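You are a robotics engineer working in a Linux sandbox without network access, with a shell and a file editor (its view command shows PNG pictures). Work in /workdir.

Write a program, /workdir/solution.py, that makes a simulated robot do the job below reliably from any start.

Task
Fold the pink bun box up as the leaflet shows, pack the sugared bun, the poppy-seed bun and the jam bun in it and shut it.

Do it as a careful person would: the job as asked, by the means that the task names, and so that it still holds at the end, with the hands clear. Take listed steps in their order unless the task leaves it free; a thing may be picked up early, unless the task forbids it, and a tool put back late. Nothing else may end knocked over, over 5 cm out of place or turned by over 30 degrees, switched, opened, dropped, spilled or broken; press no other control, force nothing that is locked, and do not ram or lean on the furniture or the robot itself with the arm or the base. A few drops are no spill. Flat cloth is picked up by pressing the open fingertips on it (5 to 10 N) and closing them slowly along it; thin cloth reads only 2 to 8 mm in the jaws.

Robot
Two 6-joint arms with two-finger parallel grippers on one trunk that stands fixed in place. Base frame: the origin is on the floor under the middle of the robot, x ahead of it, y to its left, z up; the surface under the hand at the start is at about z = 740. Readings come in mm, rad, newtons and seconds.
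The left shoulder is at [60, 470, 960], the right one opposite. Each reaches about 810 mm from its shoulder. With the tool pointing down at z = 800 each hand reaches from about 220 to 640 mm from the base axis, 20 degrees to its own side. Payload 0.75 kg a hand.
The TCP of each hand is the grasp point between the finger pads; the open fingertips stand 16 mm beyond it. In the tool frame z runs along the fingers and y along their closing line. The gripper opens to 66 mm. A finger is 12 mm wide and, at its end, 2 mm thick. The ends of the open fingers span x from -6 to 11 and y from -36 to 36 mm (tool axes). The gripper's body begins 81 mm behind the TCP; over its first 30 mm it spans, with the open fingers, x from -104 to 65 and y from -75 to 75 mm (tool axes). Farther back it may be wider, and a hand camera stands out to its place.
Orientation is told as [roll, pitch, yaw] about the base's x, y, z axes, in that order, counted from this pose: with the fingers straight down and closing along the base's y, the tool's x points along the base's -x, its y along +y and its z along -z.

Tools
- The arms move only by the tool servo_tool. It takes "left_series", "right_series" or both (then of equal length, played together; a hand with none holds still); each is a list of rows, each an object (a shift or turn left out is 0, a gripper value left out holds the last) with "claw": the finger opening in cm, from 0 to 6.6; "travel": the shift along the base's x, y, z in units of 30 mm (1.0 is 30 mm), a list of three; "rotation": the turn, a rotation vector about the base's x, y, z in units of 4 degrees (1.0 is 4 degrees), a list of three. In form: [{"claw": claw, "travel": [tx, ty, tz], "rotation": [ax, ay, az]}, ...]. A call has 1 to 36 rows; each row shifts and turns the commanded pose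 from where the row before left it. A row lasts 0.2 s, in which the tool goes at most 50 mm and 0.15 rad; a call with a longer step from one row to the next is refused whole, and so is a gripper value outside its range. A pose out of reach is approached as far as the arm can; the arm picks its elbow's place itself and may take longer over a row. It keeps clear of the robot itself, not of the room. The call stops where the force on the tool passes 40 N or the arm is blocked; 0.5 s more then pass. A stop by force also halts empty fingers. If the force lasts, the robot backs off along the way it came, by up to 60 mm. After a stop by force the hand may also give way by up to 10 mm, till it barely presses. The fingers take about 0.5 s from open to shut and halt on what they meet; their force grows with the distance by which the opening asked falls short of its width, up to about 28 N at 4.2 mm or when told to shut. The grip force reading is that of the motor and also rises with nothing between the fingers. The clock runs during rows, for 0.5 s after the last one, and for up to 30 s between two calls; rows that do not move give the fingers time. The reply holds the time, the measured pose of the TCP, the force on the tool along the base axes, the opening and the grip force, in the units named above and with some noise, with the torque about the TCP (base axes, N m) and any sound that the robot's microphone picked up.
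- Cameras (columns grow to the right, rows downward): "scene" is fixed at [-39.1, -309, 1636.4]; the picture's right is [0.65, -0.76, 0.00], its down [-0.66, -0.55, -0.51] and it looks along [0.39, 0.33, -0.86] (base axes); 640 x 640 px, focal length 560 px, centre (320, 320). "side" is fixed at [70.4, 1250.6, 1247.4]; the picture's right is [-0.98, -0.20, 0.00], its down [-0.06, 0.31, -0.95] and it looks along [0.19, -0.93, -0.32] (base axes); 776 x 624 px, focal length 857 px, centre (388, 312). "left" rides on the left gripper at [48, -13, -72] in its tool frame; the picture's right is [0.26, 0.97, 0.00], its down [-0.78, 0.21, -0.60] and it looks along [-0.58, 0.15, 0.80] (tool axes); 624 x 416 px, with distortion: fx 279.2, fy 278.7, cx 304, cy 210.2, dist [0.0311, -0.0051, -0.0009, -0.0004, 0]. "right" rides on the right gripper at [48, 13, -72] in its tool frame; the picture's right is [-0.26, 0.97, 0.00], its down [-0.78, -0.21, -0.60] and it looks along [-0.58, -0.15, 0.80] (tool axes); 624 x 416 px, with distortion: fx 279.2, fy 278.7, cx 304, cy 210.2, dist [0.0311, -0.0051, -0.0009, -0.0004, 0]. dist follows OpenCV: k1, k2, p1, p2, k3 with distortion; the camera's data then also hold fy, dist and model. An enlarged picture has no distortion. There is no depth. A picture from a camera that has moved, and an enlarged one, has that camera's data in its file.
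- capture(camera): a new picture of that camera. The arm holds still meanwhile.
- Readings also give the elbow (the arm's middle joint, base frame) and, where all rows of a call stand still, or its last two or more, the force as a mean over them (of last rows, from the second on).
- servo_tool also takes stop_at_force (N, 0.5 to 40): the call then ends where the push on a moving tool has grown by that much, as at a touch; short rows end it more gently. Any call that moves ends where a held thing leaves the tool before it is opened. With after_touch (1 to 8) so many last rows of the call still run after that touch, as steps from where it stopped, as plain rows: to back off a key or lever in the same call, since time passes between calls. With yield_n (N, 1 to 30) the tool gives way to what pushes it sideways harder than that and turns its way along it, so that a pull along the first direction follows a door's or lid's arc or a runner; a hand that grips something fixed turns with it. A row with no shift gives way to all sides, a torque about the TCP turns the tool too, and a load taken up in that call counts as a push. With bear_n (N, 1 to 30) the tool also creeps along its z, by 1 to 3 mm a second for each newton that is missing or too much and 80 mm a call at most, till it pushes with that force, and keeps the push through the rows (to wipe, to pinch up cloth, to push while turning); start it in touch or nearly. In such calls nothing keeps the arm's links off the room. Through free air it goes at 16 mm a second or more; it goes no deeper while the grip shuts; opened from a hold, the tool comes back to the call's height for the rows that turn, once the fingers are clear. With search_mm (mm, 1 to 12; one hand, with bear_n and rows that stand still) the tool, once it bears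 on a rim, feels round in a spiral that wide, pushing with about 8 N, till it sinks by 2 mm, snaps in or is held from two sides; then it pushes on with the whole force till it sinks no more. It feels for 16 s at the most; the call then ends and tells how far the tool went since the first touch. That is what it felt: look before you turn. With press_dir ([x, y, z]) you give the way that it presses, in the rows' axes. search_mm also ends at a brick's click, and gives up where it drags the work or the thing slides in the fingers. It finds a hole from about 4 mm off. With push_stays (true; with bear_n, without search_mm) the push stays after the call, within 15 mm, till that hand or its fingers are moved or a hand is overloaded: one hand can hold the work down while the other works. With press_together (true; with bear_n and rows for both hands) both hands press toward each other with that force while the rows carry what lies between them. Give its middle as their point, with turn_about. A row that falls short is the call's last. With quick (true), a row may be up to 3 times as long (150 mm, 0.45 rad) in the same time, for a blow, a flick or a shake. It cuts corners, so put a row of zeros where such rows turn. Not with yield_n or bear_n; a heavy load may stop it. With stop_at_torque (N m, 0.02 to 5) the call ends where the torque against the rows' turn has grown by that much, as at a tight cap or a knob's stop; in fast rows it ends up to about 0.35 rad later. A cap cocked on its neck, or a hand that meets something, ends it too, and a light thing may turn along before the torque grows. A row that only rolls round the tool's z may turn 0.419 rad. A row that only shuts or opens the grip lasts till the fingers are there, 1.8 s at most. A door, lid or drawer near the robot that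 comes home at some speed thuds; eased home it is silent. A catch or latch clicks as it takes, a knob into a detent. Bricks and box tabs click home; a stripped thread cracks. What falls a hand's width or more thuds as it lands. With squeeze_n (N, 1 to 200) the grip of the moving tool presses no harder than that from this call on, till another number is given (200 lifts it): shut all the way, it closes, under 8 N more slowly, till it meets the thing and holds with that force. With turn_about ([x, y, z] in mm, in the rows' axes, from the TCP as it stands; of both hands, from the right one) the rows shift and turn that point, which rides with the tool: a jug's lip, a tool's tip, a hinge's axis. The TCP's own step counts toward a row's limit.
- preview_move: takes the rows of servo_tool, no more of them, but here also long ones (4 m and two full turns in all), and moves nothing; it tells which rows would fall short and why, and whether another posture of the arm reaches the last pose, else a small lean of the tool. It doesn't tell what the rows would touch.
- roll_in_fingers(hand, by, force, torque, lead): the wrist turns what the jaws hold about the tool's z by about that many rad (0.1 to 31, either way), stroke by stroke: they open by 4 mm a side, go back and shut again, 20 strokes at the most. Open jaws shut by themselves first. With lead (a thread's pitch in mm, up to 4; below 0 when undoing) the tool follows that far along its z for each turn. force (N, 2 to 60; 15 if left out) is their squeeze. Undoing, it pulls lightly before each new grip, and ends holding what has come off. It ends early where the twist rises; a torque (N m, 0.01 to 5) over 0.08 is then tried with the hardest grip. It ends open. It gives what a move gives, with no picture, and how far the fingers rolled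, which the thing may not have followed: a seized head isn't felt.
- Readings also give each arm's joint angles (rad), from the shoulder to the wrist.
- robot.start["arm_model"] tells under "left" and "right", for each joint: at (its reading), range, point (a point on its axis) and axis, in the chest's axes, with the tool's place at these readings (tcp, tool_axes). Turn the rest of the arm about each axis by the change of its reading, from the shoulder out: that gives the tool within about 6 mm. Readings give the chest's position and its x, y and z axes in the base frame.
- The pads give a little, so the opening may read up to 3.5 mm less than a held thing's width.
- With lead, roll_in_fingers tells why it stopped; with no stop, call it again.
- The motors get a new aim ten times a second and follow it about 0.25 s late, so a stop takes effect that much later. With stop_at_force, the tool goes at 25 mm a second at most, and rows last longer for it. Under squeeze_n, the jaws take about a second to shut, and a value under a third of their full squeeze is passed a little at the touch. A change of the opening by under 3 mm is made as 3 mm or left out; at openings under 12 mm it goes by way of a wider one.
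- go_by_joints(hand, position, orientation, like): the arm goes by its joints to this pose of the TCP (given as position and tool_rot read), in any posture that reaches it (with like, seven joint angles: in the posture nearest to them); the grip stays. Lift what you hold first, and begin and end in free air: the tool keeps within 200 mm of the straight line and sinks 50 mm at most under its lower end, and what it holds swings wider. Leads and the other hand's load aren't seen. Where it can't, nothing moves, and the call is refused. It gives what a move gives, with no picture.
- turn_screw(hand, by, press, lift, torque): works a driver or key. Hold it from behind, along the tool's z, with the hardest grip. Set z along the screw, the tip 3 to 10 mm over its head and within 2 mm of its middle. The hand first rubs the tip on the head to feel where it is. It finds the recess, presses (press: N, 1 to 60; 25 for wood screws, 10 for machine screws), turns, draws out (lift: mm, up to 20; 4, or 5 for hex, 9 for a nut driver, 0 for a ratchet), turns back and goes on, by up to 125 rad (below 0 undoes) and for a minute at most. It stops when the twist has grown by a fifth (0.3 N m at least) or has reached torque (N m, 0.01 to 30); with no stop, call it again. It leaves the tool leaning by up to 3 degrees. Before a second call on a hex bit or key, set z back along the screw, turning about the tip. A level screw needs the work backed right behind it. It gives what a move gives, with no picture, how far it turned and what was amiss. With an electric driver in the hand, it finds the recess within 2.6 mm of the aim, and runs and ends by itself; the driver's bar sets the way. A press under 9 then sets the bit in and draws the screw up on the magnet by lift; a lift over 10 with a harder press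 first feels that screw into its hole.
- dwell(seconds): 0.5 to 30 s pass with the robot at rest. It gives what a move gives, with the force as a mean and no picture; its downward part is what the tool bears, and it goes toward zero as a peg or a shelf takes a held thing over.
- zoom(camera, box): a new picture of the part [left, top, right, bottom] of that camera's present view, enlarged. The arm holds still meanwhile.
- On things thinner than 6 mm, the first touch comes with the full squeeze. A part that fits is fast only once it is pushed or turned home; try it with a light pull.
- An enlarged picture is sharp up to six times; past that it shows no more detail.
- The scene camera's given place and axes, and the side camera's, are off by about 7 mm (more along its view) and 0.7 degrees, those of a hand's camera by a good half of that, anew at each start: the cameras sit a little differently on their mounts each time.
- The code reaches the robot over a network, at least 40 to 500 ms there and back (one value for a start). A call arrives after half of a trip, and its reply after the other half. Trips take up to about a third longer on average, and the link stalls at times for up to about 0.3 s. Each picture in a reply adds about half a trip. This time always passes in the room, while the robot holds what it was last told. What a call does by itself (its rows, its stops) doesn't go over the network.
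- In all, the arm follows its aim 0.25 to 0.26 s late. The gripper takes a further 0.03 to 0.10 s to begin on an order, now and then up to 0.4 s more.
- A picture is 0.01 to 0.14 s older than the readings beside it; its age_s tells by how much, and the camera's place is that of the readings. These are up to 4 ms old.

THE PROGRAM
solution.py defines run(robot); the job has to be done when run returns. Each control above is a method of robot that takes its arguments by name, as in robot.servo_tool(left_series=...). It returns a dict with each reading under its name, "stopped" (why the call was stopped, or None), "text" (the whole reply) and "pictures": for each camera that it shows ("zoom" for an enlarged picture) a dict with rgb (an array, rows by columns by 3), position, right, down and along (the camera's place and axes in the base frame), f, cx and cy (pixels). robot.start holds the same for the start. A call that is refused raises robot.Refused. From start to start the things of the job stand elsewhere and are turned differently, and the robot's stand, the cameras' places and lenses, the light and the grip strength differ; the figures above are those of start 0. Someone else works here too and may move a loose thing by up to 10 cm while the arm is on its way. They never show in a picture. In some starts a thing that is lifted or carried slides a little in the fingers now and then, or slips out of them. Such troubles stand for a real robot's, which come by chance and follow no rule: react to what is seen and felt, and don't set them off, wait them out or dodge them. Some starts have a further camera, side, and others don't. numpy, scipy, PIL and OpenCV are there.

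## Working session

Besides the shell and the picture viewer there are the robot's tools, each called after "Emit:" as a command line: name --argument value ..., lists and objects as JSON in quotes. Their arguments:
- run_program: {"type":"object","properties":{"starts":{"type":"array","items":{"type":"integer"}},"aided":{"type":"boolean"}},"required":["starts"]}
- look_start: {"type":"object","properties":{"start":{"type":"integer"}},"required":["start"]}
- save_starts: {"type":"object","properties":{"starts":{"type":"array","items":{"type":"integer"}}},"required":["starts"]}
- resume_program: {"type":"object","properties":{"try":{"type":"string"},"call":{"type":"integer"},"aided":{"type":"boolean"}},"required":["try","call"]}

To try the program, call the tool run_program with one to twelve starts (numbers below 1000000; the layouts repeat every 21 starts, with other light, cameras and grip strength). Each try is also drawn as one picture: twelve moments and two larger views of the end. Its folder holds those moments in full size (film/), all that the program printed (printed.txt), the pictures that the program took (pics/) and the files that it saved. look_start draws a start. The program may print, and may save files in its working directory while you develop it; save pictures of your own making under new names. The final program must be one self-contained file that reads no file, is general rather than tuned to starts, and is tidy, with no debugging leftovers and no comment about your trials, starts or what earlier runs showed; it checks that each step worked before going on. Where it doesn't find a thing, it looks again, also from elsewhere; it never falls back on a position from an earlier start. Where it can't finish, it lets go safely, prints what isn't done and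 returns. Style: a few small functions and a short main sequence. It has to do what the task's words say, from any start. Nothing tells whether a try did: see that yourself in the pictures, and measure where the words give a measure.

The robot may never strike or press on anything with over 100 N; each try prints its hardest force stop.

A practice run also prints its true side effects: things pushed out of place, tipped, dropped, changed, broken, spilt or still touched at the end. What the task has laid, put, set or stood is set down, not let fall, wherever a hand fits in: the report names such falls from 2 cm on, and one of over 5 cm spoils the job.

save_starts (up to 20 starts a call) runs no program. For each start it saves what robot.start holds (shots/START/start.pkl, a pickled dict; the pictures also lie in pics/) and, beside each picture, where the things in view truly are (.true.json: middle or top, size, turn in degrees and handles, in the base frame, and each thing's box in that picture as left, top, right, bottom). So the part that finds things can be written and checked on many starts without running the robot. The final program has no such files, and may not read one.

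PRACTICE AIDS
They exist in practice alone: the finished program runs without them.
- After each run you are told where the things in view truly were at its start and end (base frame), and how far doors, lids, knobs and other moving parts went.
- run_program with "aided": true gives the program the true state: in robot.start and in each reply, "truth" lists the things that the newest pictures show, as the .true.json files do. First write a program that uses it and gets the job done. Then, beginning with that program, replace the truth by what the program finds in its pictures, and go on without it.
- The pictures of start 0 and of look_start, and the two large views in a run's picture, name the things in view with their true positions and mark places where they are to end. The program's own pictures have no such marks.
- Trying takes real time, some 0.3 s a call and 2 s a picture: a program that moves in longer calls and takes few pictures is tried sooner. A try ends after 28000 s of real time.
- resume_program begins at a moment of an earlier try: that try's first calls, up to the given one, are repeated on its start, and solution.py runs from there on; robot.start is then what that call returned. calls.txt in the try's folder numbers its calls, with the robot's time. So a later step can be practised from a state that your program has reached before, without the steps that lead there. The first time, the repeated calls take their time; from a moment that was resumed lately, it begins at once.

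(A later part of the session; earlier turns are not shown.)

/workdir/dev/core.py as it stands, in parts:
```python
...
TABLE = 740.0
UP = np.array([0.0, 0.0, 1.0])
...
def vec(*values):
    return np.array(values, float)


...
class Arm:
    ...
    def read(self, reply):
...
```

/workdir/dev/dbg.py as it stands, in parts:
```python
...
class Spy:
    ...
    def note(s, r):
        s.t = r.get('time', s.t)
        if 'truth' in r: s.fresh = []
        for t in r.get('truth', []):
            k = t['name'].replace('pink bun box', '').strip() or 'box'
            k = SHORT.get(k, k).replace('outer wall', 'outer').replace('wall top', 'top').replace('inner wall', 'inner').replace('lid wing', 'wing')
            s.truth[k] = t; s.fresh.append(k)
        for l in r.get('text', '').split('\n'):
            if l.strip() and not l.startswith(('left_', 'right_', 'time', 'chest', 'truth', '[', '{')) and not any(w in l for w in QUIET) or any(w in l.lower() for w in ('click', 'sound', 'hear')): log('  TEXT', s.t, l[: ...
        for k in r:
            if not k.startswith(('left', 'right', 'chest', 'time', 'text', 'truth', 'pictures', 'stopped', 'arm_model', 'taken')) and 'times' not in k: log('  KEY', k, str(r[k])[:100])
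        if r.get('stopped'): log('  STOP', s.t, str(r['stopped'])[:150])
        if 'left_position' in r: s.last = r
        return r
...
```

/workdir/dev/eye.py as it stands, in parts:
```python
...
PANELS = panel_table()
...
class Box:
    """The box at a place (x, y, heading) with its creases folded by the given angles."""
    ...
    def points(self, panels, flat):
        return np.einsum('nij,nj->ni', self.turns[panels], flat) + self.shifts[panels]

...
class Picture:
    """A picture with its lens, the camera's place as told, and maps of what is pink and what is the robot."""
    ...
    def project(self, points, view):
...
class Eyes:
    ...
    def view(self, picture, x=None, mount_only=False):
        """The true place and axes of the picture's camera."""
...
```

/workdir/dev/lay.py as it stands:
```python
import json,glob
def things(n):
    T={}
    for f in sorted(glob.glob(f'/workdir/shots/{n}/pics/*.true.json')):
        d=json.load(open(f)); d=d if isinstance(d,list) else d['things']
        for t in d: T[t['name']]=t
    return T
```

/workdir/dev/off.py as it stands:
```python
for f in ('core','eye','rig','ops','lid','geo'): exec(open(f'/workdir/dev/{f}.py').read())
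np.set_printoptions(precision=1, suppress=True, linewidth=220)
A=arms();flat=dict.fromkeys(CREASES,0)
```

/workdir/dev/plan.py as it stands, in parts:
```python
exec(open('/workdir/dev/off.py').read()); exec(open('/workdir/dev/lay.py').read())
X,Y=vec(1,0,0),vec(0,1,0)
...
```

```bash
cd /workdir && cat dev/geo.py | head -70; python3 - <<'E'
exec(open('dev/lay.py').read())
import numpy as np
for n in range(20):
    T=things(n); b=T['pink bun box']
    B=np.array([T[k+' bun']['centre'][:2] for k in('sugared','poppy-seed','jam')])
    print(n,b['centre'],round(b['yaw']+90),B.tolist(),[k for k in T if 'pink' not in k and ' bun' not in k])
E
ls runs | tail -8
```

```text
"""Offline clearance tool."""
from scipy.spatial import ConvexHull
def hand_parts(w, side):
    P = {}
    for s, n in ((1, 'f+'), (-1, 'f-')):
        pts = []
        for d, x0, x1, y0, y1 in ((0, -4.9, 4.9, 0, 2.3), (50, -23, 15, 4.9, 24), (66, -34, 24, 6.5, 26.5)):
            pts += [(x, s * (w / 2 + y), -d) for x in (x0, x1) for y in (y0, y1)]
        P[n] = pts
        P['c' + n[1]] = [(x, s * (w / 2 + y), -d) for x in (-32, 22) for y in (7, 27) for d in (66, 87)]
    B = lambda x, y, d: [(a, b, -c) for a in x for b in y for c in d]
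    P['rail'] = B((-32, 22), (-78, 78), (86, 115)); P['cam'] = B((33, 57), (-13 * side - 13, -13 * side + 13), (82, 107))
    P['motor'] = B((-50, 8), (-24, 24), (100, 150)); P['brk'] = B((-80, -45), (-15, 15), (120, 150))
    P['d405'] = [(x, y, -d) for x, d in ((-116, 108), (-80, 128), (-96, 156), (-135, 138)) for y in (-26, 26)]
    P['wrist'] = B((-48, 20), (-32, 32), (150, 240))
    return {k: np.array(v, float) for k, v in P.items()}
def surface(pts, n=5):
    h = ConvexHull(pts); out = []
    for t in pts[h.simplices]:
        out += [(t[0] * i + t[1] * j + t[2] * (n - i - j)) / n for i in range(n + 1) for j in range(n + 1 - i)]
    return np.array(out)
_g = np.mgrid[-290:290:3, -290:290:3].reshape(2, -1).T
_fine = outline_samples(1.5)
CLOUD_PANEL = np.concatenate([np.full(MASKS[i][_g[:, 1] + 300, _g[:, 0] + 300].sum(), i) for i in range(len(PANELS))] + [_fine[0]])
CLOUD = np.vstack([np.c_[_g, _g[:, 0] * 0][MASKS[i][_g[:, 1] + 300, _g[:, 0] + 300]] for i in range(len(PANELS))] + [_fine[1]]).astype(float)
def short(k): return ''.join(w[0] for w in k.split()) if ' ' in k else k
def gaps(pose, box, side=1, limit=6, other=None, skip=()):
    out = {}; C = (box.points(CLOUD_PANEL, CLOUD) - pose.tip) @ pose.R
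    if other is not None: O = (np.vstack([surface(p) for p in hand_parts(other.claw, -side).values()]) @ other.R.T + other.tip - pose.tip) @ pose.R
    for n, pts in hand_parts(pose.claw, side).items():
        eq = ConvexHull(pts).equations; d = (C @ eq[:, :3].T + eq[:, 3]).max(1) - 0.9
        for i in np.unique(CLOUD_PANEL[d < limit]): out[f'{n}/{short(NAMES[i])}'] = d[CLOUD_PANEL == i].min()
        W = pts @ pose.R.T + pose.tip
        if W[:, 2].min() - TABLE < limit: out[n + '/table'] = W[:, 2].min() - TABLE
        S = surface(pts) @ pose.R.T + pose.tip; g = np.maximum(S[:, 0] - 152, S[:, 2] - 882).min()
        if g < limit + 10: out[n + '/STAND'] = g
        if other is not None:
            g = (O @ eq[:, :3].T + eq[:, 3]).max(1).min()
            if g < limit + 20: out[n + '/HAND'] = g
    return {k: round(float(v)) for k, v in out.items() if not any(k.startswith(s) for s in skip)}
def draw(items, out='pics/a.png', views=((200, 25), (270, 5)), size=330, k=0.75):
    cols = []
    for box, poses in items:
        col = []
        for az, el in views:
            f = -vec(cosd(az) * cosd(el), sind(az) * cosd(el), sind(el)); r = unit(np.cross(f, UP)); dn = np.cross(f, r)
            c = box.at(0, 0, 70) * .5 + poses[0][0].tip * .5 + UP * 20; polys = []
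            for i, (_, _, _, o) in enumerate(PANELS.values()): polys.append((box.points(np.full(len(o), i), np.c_[o, o[:, 0] * 0]), (230, 150, 170)))
            for pose, side in poses:
                for pts in hand_parts(pose.claw, side).values():
                    W = pts @ pose.R.T + pose.tip
                    polys += [(W[t], (110, 110, 120)) for t in ConvexHull(pts).simplices]
            im = np.full((size, size, 3), 255, np.uint8); Z = np.full((size, size), 1e9); yy, xx = np.mgrid[:size, :size]
            for P, colr in polys:
                q = np.c_[(P - c) @ r * k + size / 2, (P - c) @ dn * k + size / 2]; z = (P - c) @ f
                m = cv2.fillPoly(np.zeros((size, size), np.uint8), [np.round(q).astype(np.int32)], 1) > 0
                co = np.linalg.lstsq(np.c_[q, np.ones(len(q))], z, rcond=None)[0]; zz = np.clip(co[0] * xx + co[1] * yy + co[2], z.min(), z.max()); m &= zz < Z
                nrm = np.linalg.svd(P - P.mean(0))[2][2]; Z[m] = zz[m]; im[m] = np.array(colr) * (.55 + .45 * abs(nrm @ unit(vec(.3, .5, .8))))
            col.append(im)
        cols.append(np.vstack(col))
    cv2.imwrite(out, np.hstack(cols)[..., ::-1])
class Fake:
    start = {}
def arms():
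    import pickle; st = pickle.load(open('shots/14/start.pkl', 'rb')); return {n: Arm(n, st) for n in SIDES}
def reach(arm, poses):
    q = vec(0, 0, 1.5, 0, 1.5, 0); out = []
    for p in poses:
        try: q = arm.joints_for(p, q); out.append(np.degrees(q).round().astype(int)[2:].tolist())
        except Trouble as e: out.append('far' if 'reach' in str(e) else 'joint')
0 [282.0, 162.0, 741.0] -14 [[297.0, -202.0], [381.0, -192.0], [465.0, -182.0]] ['bun platter']
1 [366.0, 112.0, 741.0] 21 [[385.0, -185.0], [469.0, -197.0], [553.0, -209.0]] ['bun platter']
2 [312.0, 71.0, 741.0] 27 [[445.0, -251.0], [478.0, -330.0], [511.0, -408.0]] ['bun platter']
3 [382.0, 265.0, 741.0] 3 [[379.0, -98.0], [460.0, -124.0], [541.0, -149.0]] []
4 [336.0, 70.0, 741.0] -39 [[573.0, -305.0], [499.0, -262.0], [426.0, -220.0]] ['bun platter']
5 [301.0, 163.0, 741.0] -27 [[413.0, -176.0], [426.0, -260.0], [438.0, -344.0]] ['bun platter', 'bun box leaflet']
6 [376.0, 36.0, 741.0] -13 [[561.0, -217.0], [520.0, -292.0], [479.0, -367.0]] ['bun platter', 'kefir jar lid']
7 [310.0, 30.0, 741.0] -17 [[401.0, -179.0], [482.0, -203.0], [563.0, -228.0]] ['bun platter']
8 [264.0, 301.0, 741.0] 19 [[503.0, -137.0], [419.0, -153.0], [336.0, -170.0]] ['bun platter']
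9 [327.0, 121.0, 741.0] -32 [[575.0, -245.0], [490.0, -243.0], [405.0, -240.0]] ['bun platter']
10 [320.0, 189.0, 741.0] -22 [[425.0, -267.0], [357.0, -216.0], [289.0, -165.0]] ['bun platter']
11 [328.0, 246.0, 741.0] -9 [[493.0, -21.0], [569.0, -60.0], [645.0, -99.0]] ['kefir jar lid', 'kefir maker']
12 [281.0, 60.0, 741.0] 34 [[431.0, -313.0], [498.0, -365.0], [565.0, -417.0]] ['bun platter']
13 [340.0, 68.0, 741.0] 15 [[525.0, -277.0], [515.0, -193.0], [504.0, -109.0]] ['bun platter']
14 [319.0, 96.0, 741.0] 8 [[524.0, -184.0], [554.0, -263.0], [584.0, -342.0]] ['bun platter']
15 [352.0, 149.0, 741.0] 24 [[440.0, -178.0], [365.0, -217.0], [289.0, -256.0]] ['bun platter']
16 [273.0, 157.0, 741.0] 16 [[449.0, -291.0], [483.0, -213.0], [517.0, -135.0]] ['bun platter']
17 [292.0, 184.0, 741.0] 18 [[419.0, -98.0], [442.0, -180.0], [465.0, -262.0]] []
18 [386.0, 114.0, 741.0] -33 [[573.0, -300.0], [505.0, -249.0], [436.0, -199.0]] []
19 [432.0, 194.0, 741.0] 12 [[607.0, -232.0], [619.0, -148.0], [631.0, -64.0]] ['kefir jar lid', 'kefir maker']
079_start10
080_start10
081_start10
082_start10
083_start12
083_start19
083_start2
083_start7
```

Emit:
save_starts --starts '[20]'

```text
shots/20: start.pkl, pics/000_scene.true.json, pics/000_right.true.json, pics/000_left.true.json, pics/000_side.true.json
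```

```bash
cd /workdir && python3 - <<'E'
exec(open('dev/lay.py').read())
import numpy as np, cv2
for n in (20,):
    T=things(n); b=T['pink bun box']
    B=np.array([T[k+' bun']['centre'][:2] for k in('sugared','poppy-seed','jam')])
    print(n,b['centre'],round(b['yaw']+90),B.tolist(),[k for k in T if 'pink' not in k and ' bun' not in k])
ims=[cv2.resize(cv2.imread(f'shots/{n}/pics/000_scene.png'),(400,400),interpolation=cv2.INTER_AREA) for n in range(21)]
for n,i in enumerate(ims): cv2.putText(i,str(n),(5,25),0,0.9,(0,0,255),2)
cv2.imwrite('pics/a.png',np.vstack([np.hstack(ims[4*r:4*r+4]) for r in range(3)]))
cv2.imwrite('pics/b.png',np.vstack([np.hstack((ims[12:])[3*r:3*r+3]) for r in range(3)]))
E
```

```text
20 [344.0, 169.0, 741.0] -25 [[554.0, -178.0], [507.0, -249.0], [460.0, -320.0]] ['bun platter']
```

View /workdir/pics/a.png

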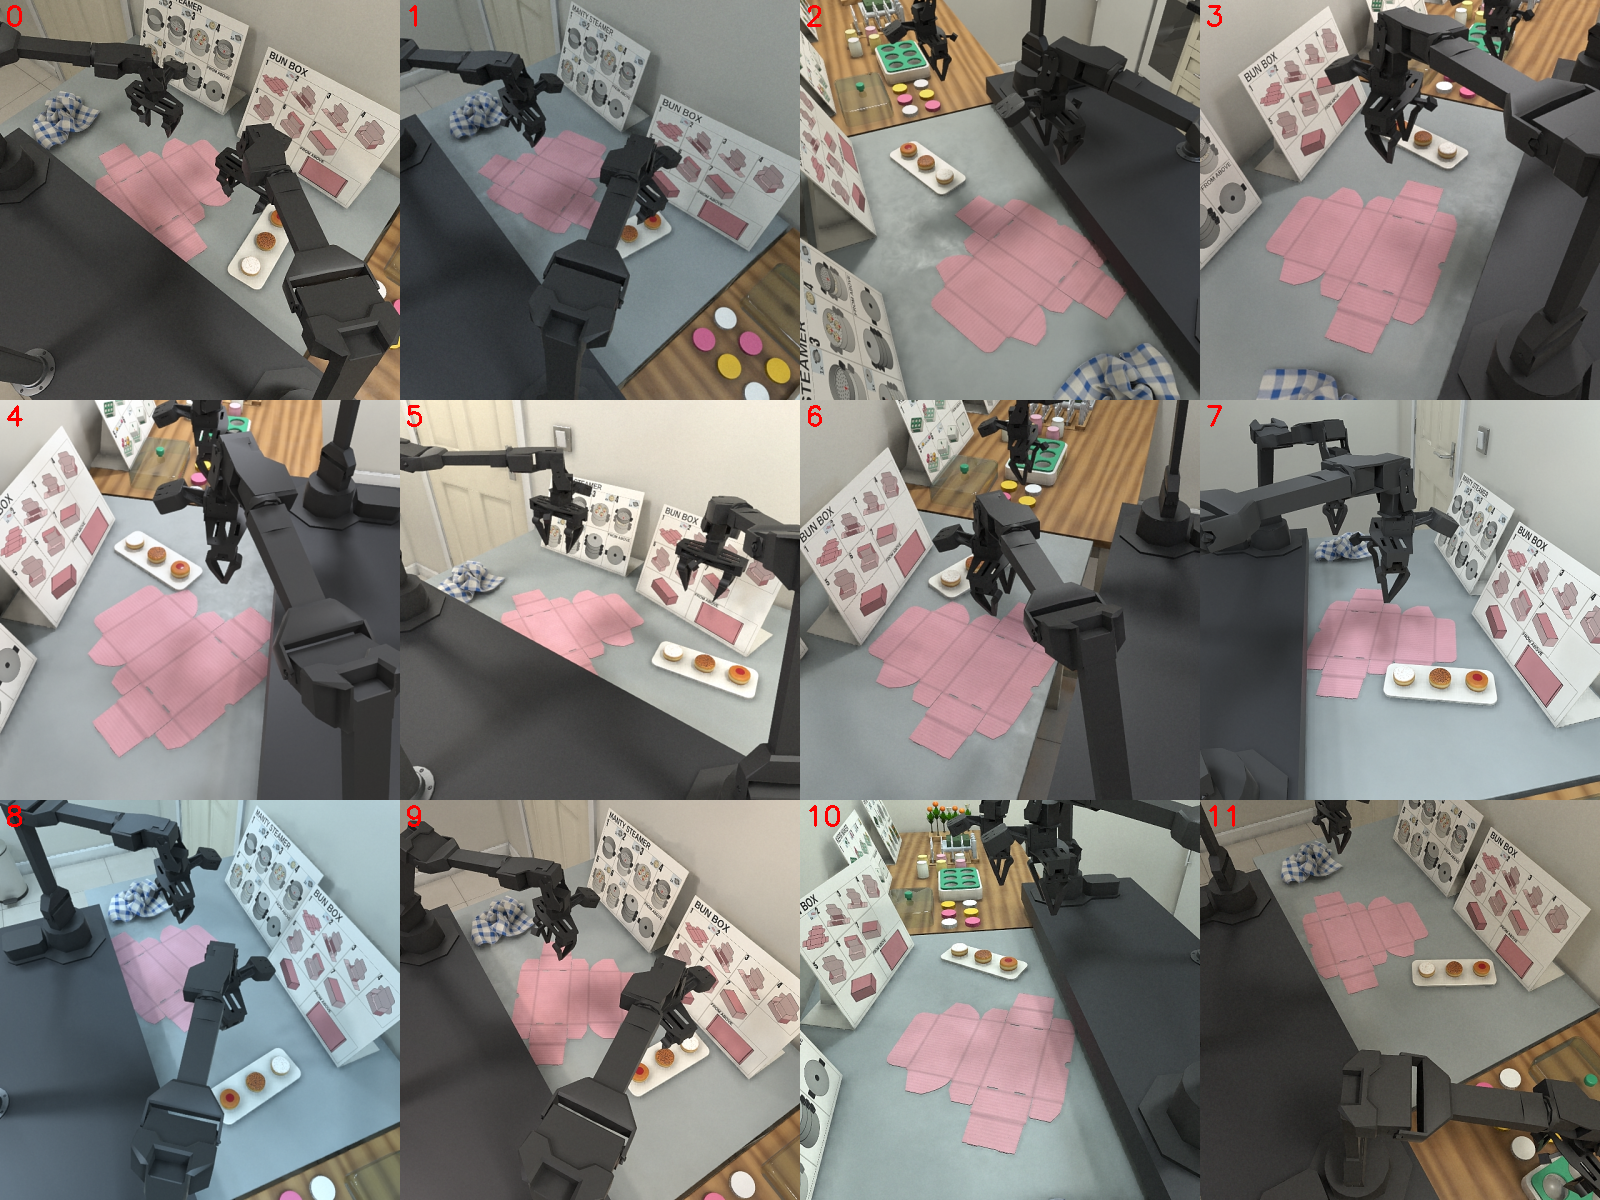

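View /workdir/pics/b.png

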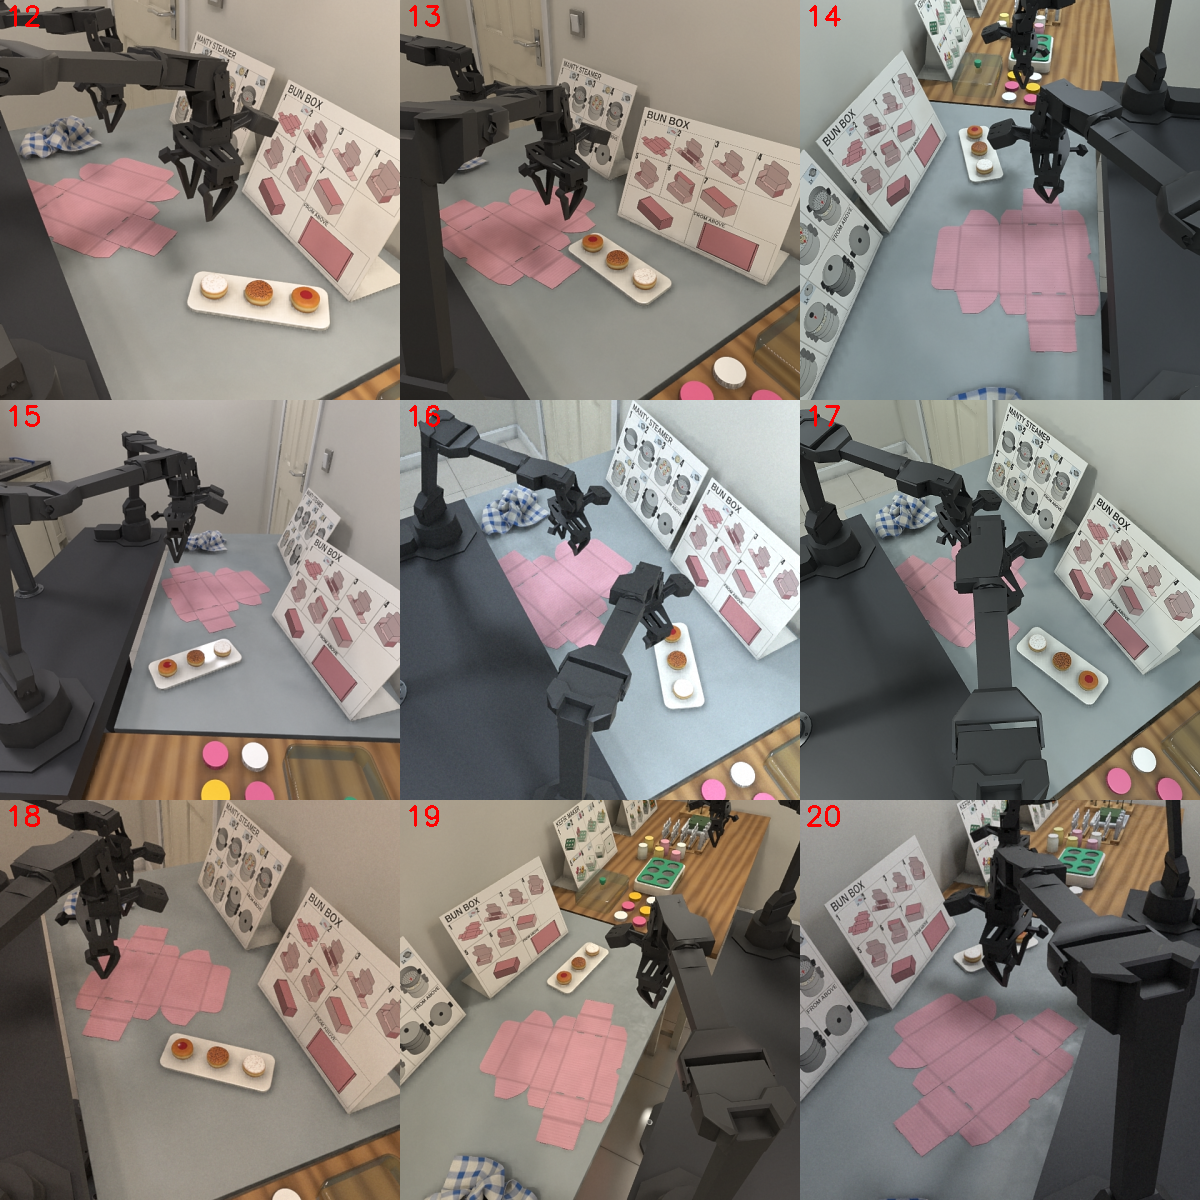

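```bash
cd /workdir && cat > dev/top.py <<'E'
exec(open('/workdir/dev/off.py').read()); exec(open('/workdir/dev/lay.py').read())
import pickle,sys
def top(n,cam='scene',k=2.5):
    st=pickle.load(open(f'shots/{n}/start.pkl','rb')); p=Picture(st['pictures'][cam],cam)
    xs=np.arange(800,100,-k); ys=np.arange(650,-550,-k)
    G=np.stack([*np.meshgrid(xs,ys,indexing='ij'),np.full((len(xs),len(ys)),TABLE)],-1)
    px=p.project(G,p.told).astype(np.float32)
    im=cv2.remap(p.rgb,px[...,0],px[...,1],cv2.INTER_LINEAR)
    to=lambda P:np.round(np.c_[(650-P[:,1])/k,(800-P[:,0])/k]*8).astype(np.int32)
    for x in range(200,800,100): cv2.polylines(im,[to(np.array([[x,650],[x,-550.]]))],False,(120,160,120),1,8,3)
    for y in range(-500,650,100): cv2.polylines(im,[to(np.array([[100,y],[800,y*1.]]))],False,(120,160,120) if y else (255,255,0),1,8,3)
    b=Box((347,190,0),flat)
    for i,(_,_,_,o) in enumerate(PANELS.values()):
        cv2.polylines(im,[to(b.points(np.full(len(o),i),np.c_[o,o[:,0]*0]))],True,(0,255,255),1,8,3)
    cv2.putText(im,str(n),(5,25),0,0.9,(255,0,0),2)
    return im
ims=[top(n) for n in range(21)]
cv2.imwrite('pics/a.png',np.vstack([np.hstack(ims[3*r:3*r+3]) for r in range(4)])[...,::-1])
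cv2.imwrite('pics/b.png',np.vstack([np.hstack(ims[3*r:3*r+3]) for r in range(4,7)])[...,::-1])
E
python3 dev/top.py
```

```text
(no output)
```

View /workdir/pics/a.png

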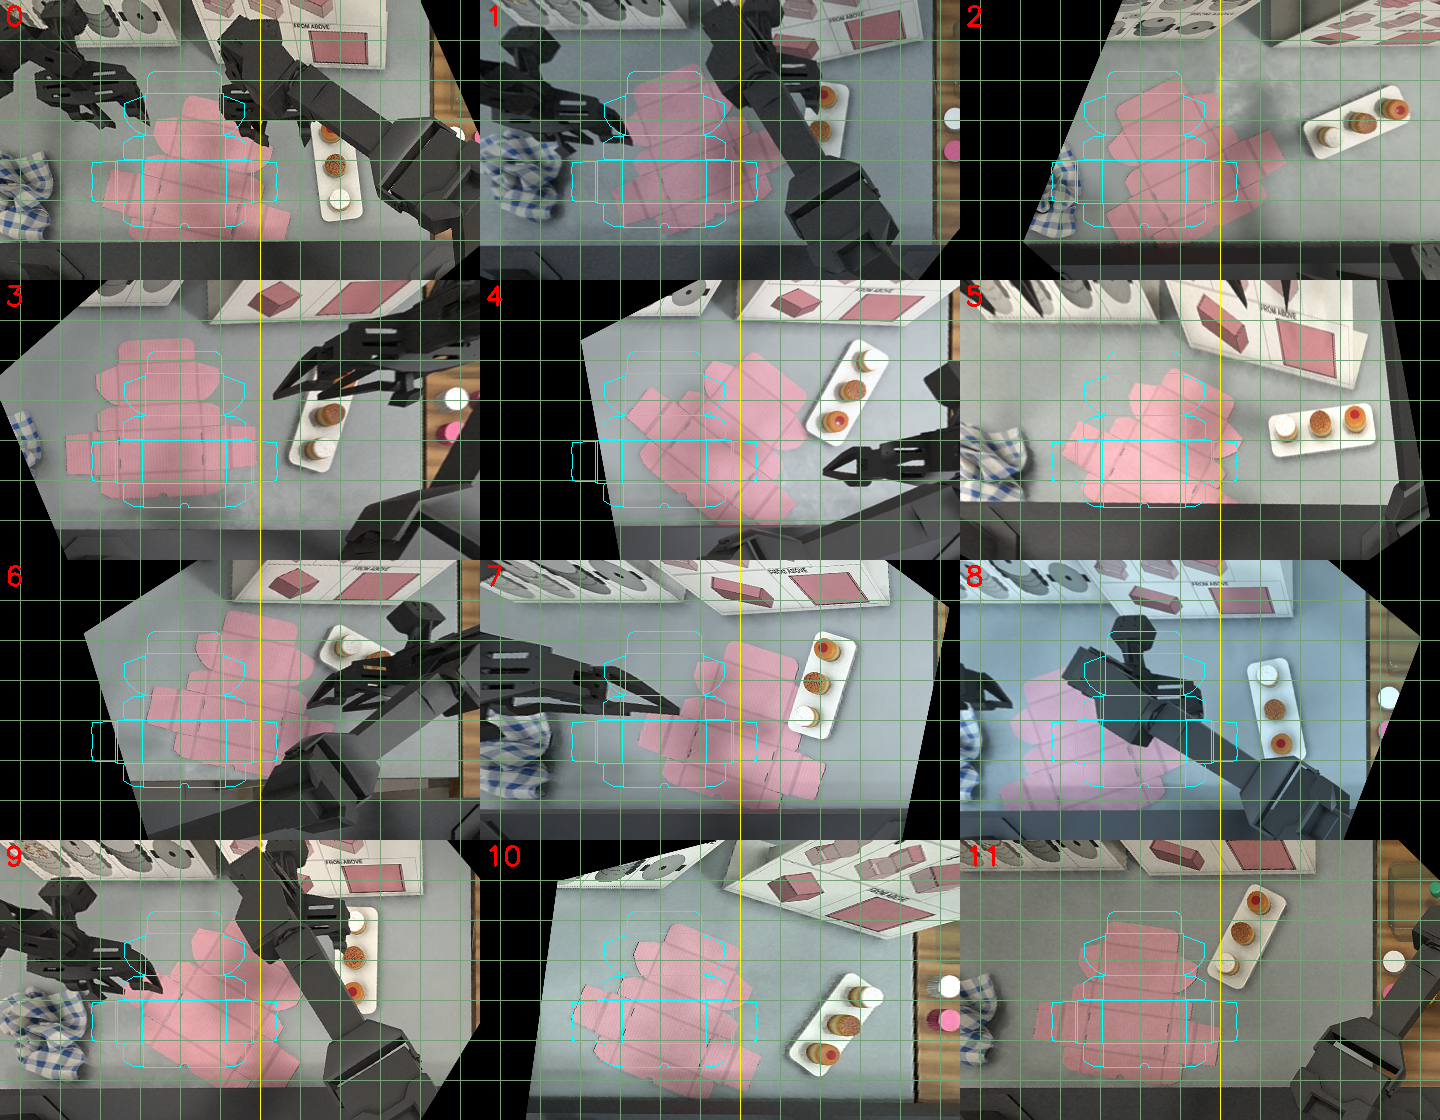

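View /workdir/pics/b.png

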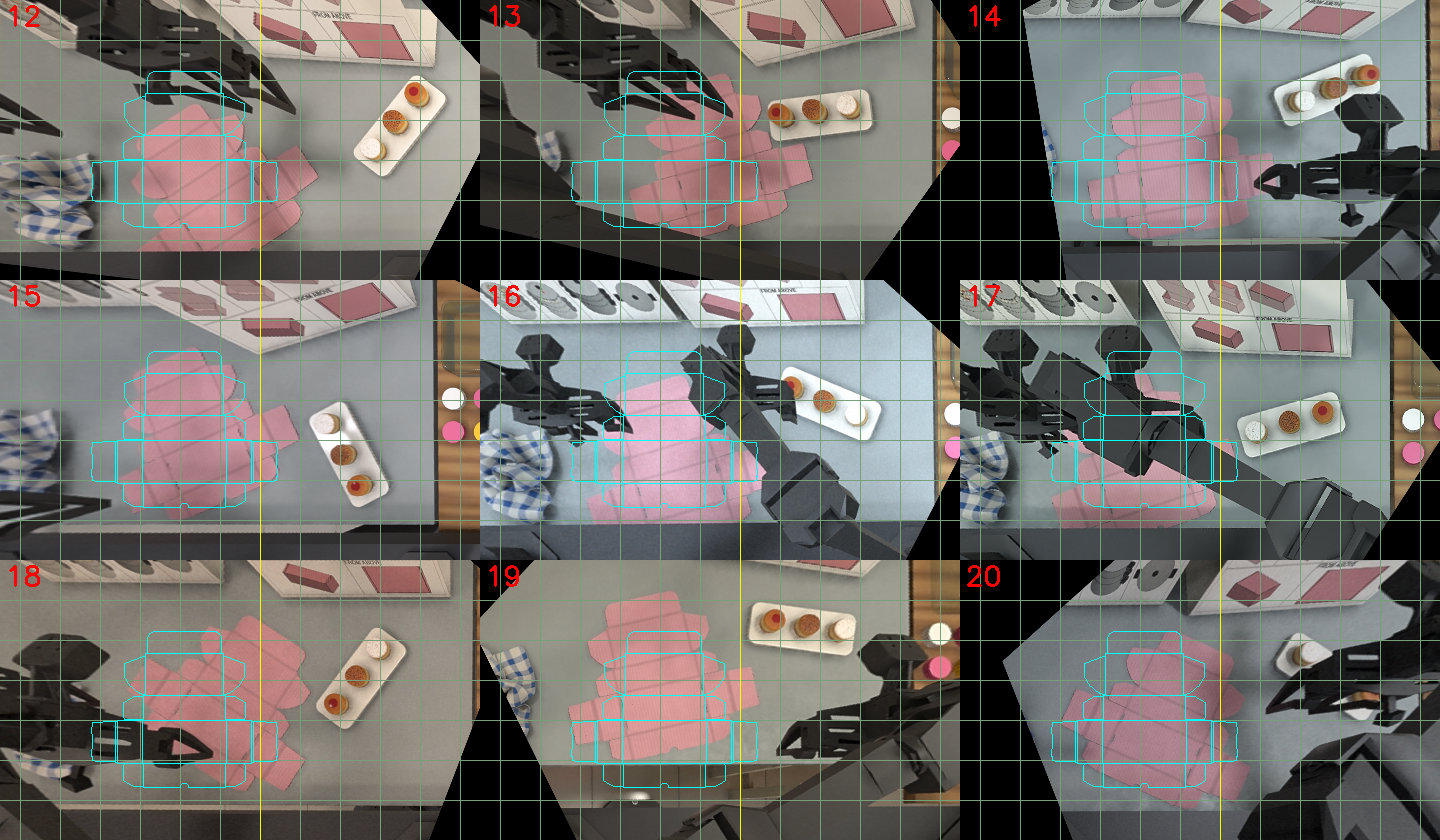

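```bash
cd /workdir && python3 - <<'E'
exec(open('dev/off.py').read()); exec(open('dev/lay.py').read())
import pickle
rows=[]
for n in range(21):
    st=pickle.load(open(f'shots/{n}/start.pkl','rb')); p=Picture(st['pictures']['right'],'right'); T=things(n)
    c=p.project(np.array([T['poppy-seed bun']['centre']]),p.told)[0]
    im=cv2.warpAffine(p.rgb,np.array([[1.3,0,150-1.3*c[0]],[0,1.3,110-1.3*c[1]]]),(300,220),flags=cv2.INTER_CUBIC)
    cv2.putText(im,str(n),(5,20),0,0.6,(255,0,0),2); rows.append(im)
rows=rows[:20]
cv2.imwrite('pics/a.png',np.vstack([np.hstack(rows[5*r:5*r+5]) for r in range(4)])[...,::-1])
E
grep -h "STOP" runs/0[4-8]*/log.txt | sed -E 's/[0-9.]+/N/g' | sort | uniq -c | sort -rn | head; grep -h "TEXT" runs/0[4-8]*/log.txt | sed -E 's/-?[0-9.]+/N/g' | cut -c1-170 | sort | uniq -c | sort -rn | head -14; ls runs/077*/pics | tail -20
```

```text
      3   STOP N stopped in row N (right hand): the held thing left the tool; the commanded pose is now the measured one
      1   STOP N stopped in row N (right hand): the force on the tool passed its limit at N N (the readings are from after the stop); the commanded pose is now the me
      1   STOP N stopped in row N (right hand): the force on the tool passed its limit at N N (the readings are from after the stop) (hand on the other arm); the comm
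      1   STOP N stopped in row N (left hand): the force on the tool passed its limit at N N (the readings are from after the stop); the commanded pose is now the mea
      4   TEXT N heard: click, click
      2   TEXT N left hand out of reach, approached as far as the arm can: row N (row N: the arm would meet the robot's body; short by N mm and N rad)
      1   TEXT N right hand out of reach, approached as far as the arm can: row N (row N: the arm would meet the robot's body; short by N mm and N rad)
592_side.json
592_side.png
603_left.json
603_left.png
616_right.json
616_right.png
620_side.json
620_side.png
624_scene.json
624_scene.png
625_zoom.json
625_zoom.png
629_zoom.json
629_zoom.png
633_zoom.json
633_zoom.png
636_scene.json
636_scene.png
637_side.json
637_side.png
```

View /workdir/pics/a.png

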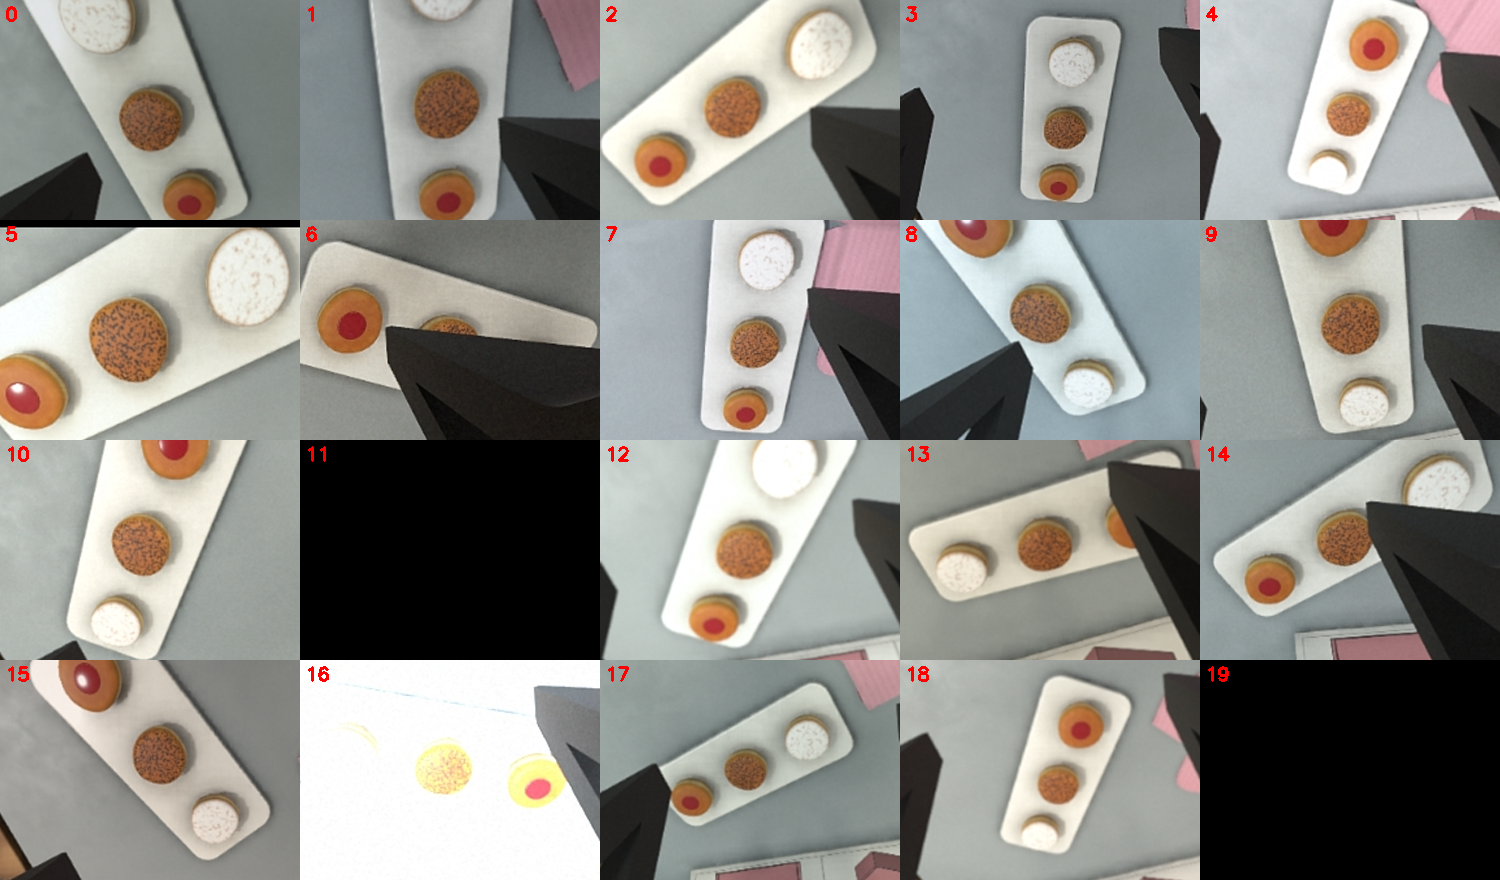

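```bash
cd /workdir && python3 - <<'E'
import cv2,numpy as np,json
for n in range(21):
    print(n,[(c,int(np.median(cv2.imread(f'shots/{n}/pics/000_{c}.png'))),round(float((cv2.imread(f'shots/{n}/pics/000_{c}.png').max(2)>253).mean()),2)) for c in('left','right','scene')])
cv2.imwrite('pics/a.png',np.vstack([np.hstack([cv2.imread(f'shots/{n}/pics/000_{c}.png') for c in('left','right')]) for n in(16,12)]))
print(open('shots/16/pics/000_right.json').read()[:600])
E
```

```text
0 [('left', 146, 0.0), ('right', 117, 0.0), ('scene', 97, 0.0)]
1 [('left', 124, 0.0), ('right', 112, 0.0), ('scene', 112, 0.0)]
2 [('left', 159, 0.01), ('right', 146, 0.03), ('scene', 135, 0.0)]
3 [('left', 142, 0.0), ('right', 124, 0.0), ('scene', 131, 0.0)]
4 [('left', 176, 0.12), ('right', 174, 0.03), ('scene', 152, 0.0)]
5 [('left', 177, 0.1), ('right', 147, 0.02), ('scene', 164, 0.01)]
6 [('left', 147, 0.0), ('right', 114, 0.0), ('scene', 130, 0.0)]
7 [('left', 161, 0.06), ('right', 148, 0.0), ('scene', 159, 0.0)]
8 [('left', 146, 0.0), ('right', 156, 0.01), ('scene', 134, 0.0)]
9 [('left', 159, 0.04), ('right', 133, 0.0), ('scene', 140, 0.01)]
10 [('left', 153, 0.0), ('right', 156, 0.02), ('scene', 153, 0.01)]
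11 [('left', 116, 0.0), ('right', 104, 0.01), ('scene', 97, 0.0)]
12 [('left', 149, 0.0), ('right', 161, 0.05), ('scene', 149, 0.0)]
13 [('left', 154, 0.01), ('right', 133, 0.0), ('scene', 132, 0.0)]
14 [('left', 141, 0.0), ('right', 125, 0.0), ('scene', 138, 0.0)]
15 [('left', 154, 0.0), ('right', 127, 0.0), ('scene', 136, 0.0)]
16 [('left', 165, 0.0), ('right', 254, 0.6), ('scene', 161, 0.03)]
17 [('left', 138, 0.0), ('right', 136, 0.0), ('scene', 122, 0.0)]
18 [('left', 163, 0.0), ('right', 156, 0.01), ('scene', 127, 0.0)]
19 [('left', 145, 0.0), ('right', 98, 0.0), ('scene', 128, 0.0)]
20 [('left', 136, 0.0), ('right', 119, 0.0), ('scene', 111, 0.0)]
{"position": [313.5, -194.7, 1044.0], "right": [0.25, 0.9681, -0.0176], "down": [0.7867, -0.1925, 0.5866], "along": [0.5645, -0.1604, -0.8098], "f": 279.2, "cx": 304.0, "cy": 210.2, "fy": 278.7, "dist": [0.0311, -0.0051, -0.0009, -0.0004, 0], "model": "radial", "age_s": 0.029}
```

View /workdir/pics/a.png

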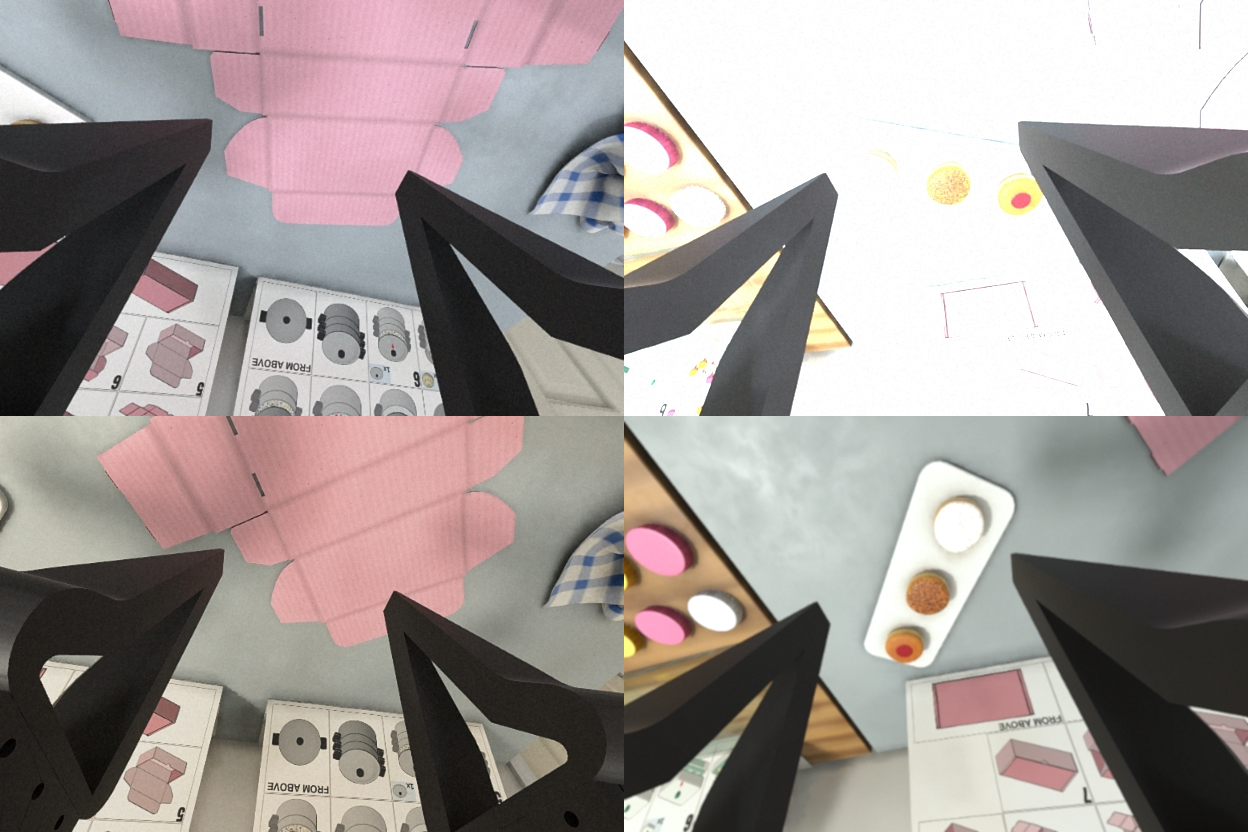

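```bash
cd /workdir && mkdir -p old && cp dev/*.py old/ && cat > dev/bun.py <<'E'


BUN_RADIUS, BUN_HEIGHT, PLATTER = 25.5, 24, 10
BUN_CELL = 1.5
BUN_GRID = np.moveaxis(np.mgrid[200:740:BUN_CELL, -540:240:BUN_CELL, 0:1][..., 0], 0, -1)


def ring_mean(image, seen, inner, outer):
    """The mean of what is seen on a ring round each cell, and how much of that ring is seen."""
    far = np.hypot(*np.mgrid[-26:27, -26:27]) * BUN_CELL
    ring = np.clip(np.minimum(far - inner, outer - far) / BUN_CELL + 0.5, 0, 1)
    part = cv2.filter2D(seen, -1, ring / ring.sum())
    return cv2.filter2D(image * seen, -1, ring / ring.sum()) / np.maximum(part, 0.05), part


def spot_buns(picture, view, floor):
    """For each kind of bun, how well one fits on each cell: all have a tan rim, and they differ by their tops."""
    def plan(height):
        points = BUN_GRID + UP * height
        pixels = picture.project(points, view).astype(np.float32)
        seen = (cv2.remap(picture.dark, pixels, None, cv2.INTER_NEAREST, borderValue=1) == 0) & ((points - view[0]) @ view[1][:, 2] > 30)
        return cv2.remap(tan, pixels, None, cv2.INTER_LINEAR), cv2.remap(picture.pink, pixels, None, cv2.INTER_LINEAR), seen.astype(np.float32)

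    yellow = (picture.colour[..., 1] - picture.colour[..., 2]) / (picture.grey + 15)
    tan = np.clip((yellow - np.median(yellow[(picture.grey > 90) & (picture.pink < 0.1)]) - 0.06) / 0.14, 0, 1)
    crust, _, seen = plan(floor + BUN_HEIGHT / 2)
    rim, part = ring_mean(crust, seen, BUN_RADIUS - 3.5, BUN_RADIUS)
    rim = (rim - ring_mean(crust, seen, BUN_RADIUS + 2, BUN_RADIUS + 9)[0]) * np.minimum(part / 0.7, 1)
    crust, red, seen = plan(floor + BUN_HEIGHT - 1)
    brown, part = ring_mean(crust, seen, 12, 17)
    dot = np.clip((ring_mean(red, seen, -2, 7)[0] - ring_mean(red, seen, 12, 17)[0]) / 0.4, 0, 1)
    rim = np.maximum(rim, 0) * (part > 0.5)
    return {'sugared': rim * np.clip(1 - 2 * brown, 0, 1) * 2, 'poppy-seed': rim * brown * (1 - dot), 'jam': rim * brown * dot}
E
cat > /tmp/t.py <<'E'
exec(open('dev/off.py').read()); exec(open('dev/lay.py').read()); exec(open('dev/bun.py').read())
import pickle,time
print({tuple(things(n)['jam bun']['size']) for n in range(21)})
for n in range(21):
    st=pickle.load(open(f'shots/{n}/start.pkl','rb')); T=things(n); out=[]
    for cam in('right','scene'):
        p=Picture(st['pictures'][cam],cam); t=time.time(); S=spot_buns(p,p.told,750)
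        for k,s in S.items():
            i=np.unravel_index(s.argmax(),s.shape); c=BUN_GRID[i][:2]; tr=vec(*T[k+' bun']['centre'][:2]); d=np.linalg.norm(BUN_GRID[...,:2]-tr,axis=2)
            out.append(f'{s[d<45].max():.2f}/{s[d>55].max():.2f}/{np.linalg.norm(c-tr):3.0f}')
        out.append('|')
    print(f'{n:2d}',*out,f'{time.time()-t:.2f}')
E
python3 /tmp/t.py
```

```text
{(51.0, 50.0, 24.0)}
 0 0.54/0.17/  8 0.88/0.34/ 10 0.71/0.05/ 11 | 0.58/0.33/  6 0.89/0.29/  4 0.42/0.07/  7 | 0.12
 1 0.14/0.17/190 0.96/0.31/  6 0.87/0.07/  6 | 0.00/0.23/206 0.86/0.30/ 13 0.81/0.07/ 13 | 0.12
 2 0.64/0.17/ 20 0.95/0.10/ 17 0.86/0.06/ 18 | 0.84/0.22/ 21 0.54/0.39/ 21 0.49/0.05/ 19 | 0.11
 3 0.64/0.18/ 27 0.67/0.29/ 37 0.41/0.09/ 45 | 1.00/0.20/ 15 0.54/0.42/ 16 0.01/0.10/ 85 | 0.11
 4 0.81/0.16/  4 0.86/0.32/  5 0.93/0.07/  5 | 0.94/0.20/ 19 0.63/0.45/ 18 0.56/0.08/ 17 | 0.12
 5 0.15/0.19/228 0.85/0.42/ 18 0.46/0.04/ 27 | 0.88/0.19/ 12 0.70/0.16/ 11 0.66/0.11/  9 | 0.12
 6 0.00/0.28/138 0.05/0.32/295 0.91/0.03/ 13 | 1.00/0.24/ 31 0.35/0.40/337 0.00/0.04/132 | 0.12
 7 0.37/0.17/ 12 0.79/0.30/ 20 0.56/0.08/ 22 | 0.92/0.22/ 13 0.69/0.25/ 12 0.66/0.10/  7 | 0.12
 8 0.85/0.47/ 23 0.90/0.82/ 15 0.37/0.07/ 10 | 0.59/0.16/ 10 0.93/0.36/ 10 0.94/0.06/ 11 | 0.12
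 9 0.81/0.14/  9 0.95/0.30/  5 0.97/0.07/  3 | 0.77/0.31/  6 0.89/0.10/  7 0.40/0.07/  6 | 0.12
10 0.81/0.21/ 11 0.91/0.32/  8 0.94/0.04/  7 | 1.06/0.39/ 17 0.57/0.49/ 16 0.31/0.11/ 21 | 0.12
11 0.00/0.07/385 0.00/0.20/445 0.00/0.02/426 | 0.85/0.36/ 21 0.76/0.32/ 19 0.72/0.08/ 17 | 0.12
12 0.43/0.16/  9 0.84/0.16/  6 0.67/0.08/  7 | 0.99/0.18/ 19 0.68/0.16/ 19 0.67/0.13/ 20 | 0.12
13 0.84/0.19/ 12 0.87/0.35/  8 0.05/0.10/ 91 | 0.91/0.41/ 19 0.68/0.38/ 20 0.57/0.14/ 15 | 0.11
14 1.03/0.15/ 12 0.93/0.30/ 14 0.90/0.09/ 16 | 0.87/0.22/ 21 0.58/0.33/ 22 0.50/0.07/ 23 | 0.12
15 0.63/0.20/ 16 0.86/0.77/ 17 0.45/0.04/ 21 | 0.67/0.24/ 16 0.70/0.33/ 14 0.76/0.06/ 13 | 0.11
16 0.13/0.31/216 0.90/0.31/  6 0.86/0.05/  5 | 0.70/0.24/ 10 0.87/0.37/  8 0.30/0.07/  8 | 0.12
17 0.68/0.22/  7 0.85/0.31/  5 0.70/0.07/  5 | 0.69/0.17/  8 0.91/0.37/  5 0.90/0.05/  4 | 0.11
18 0.83/0.26/ 29 0.72/0.33/ 22 0.82/0.11/ 19 | 0.84/0.15/ 11 0.84/0.26/  9 0.80/0.08/  7 | 0.12
19 0.00/0.09/232 0.00/0.27/329 0.00/0.02/442 | 0.80/0.33/  8 0.64/0.31/  6 0.67/0.08/  6 | 0.12
20 0.84/0.19/ 24 0.93/0.40/ 24 0.84/0.07/ 26 | 0.98/0.35/  6 0.00/0.29/107 0.04/0.01/ 23 | 0.12
```

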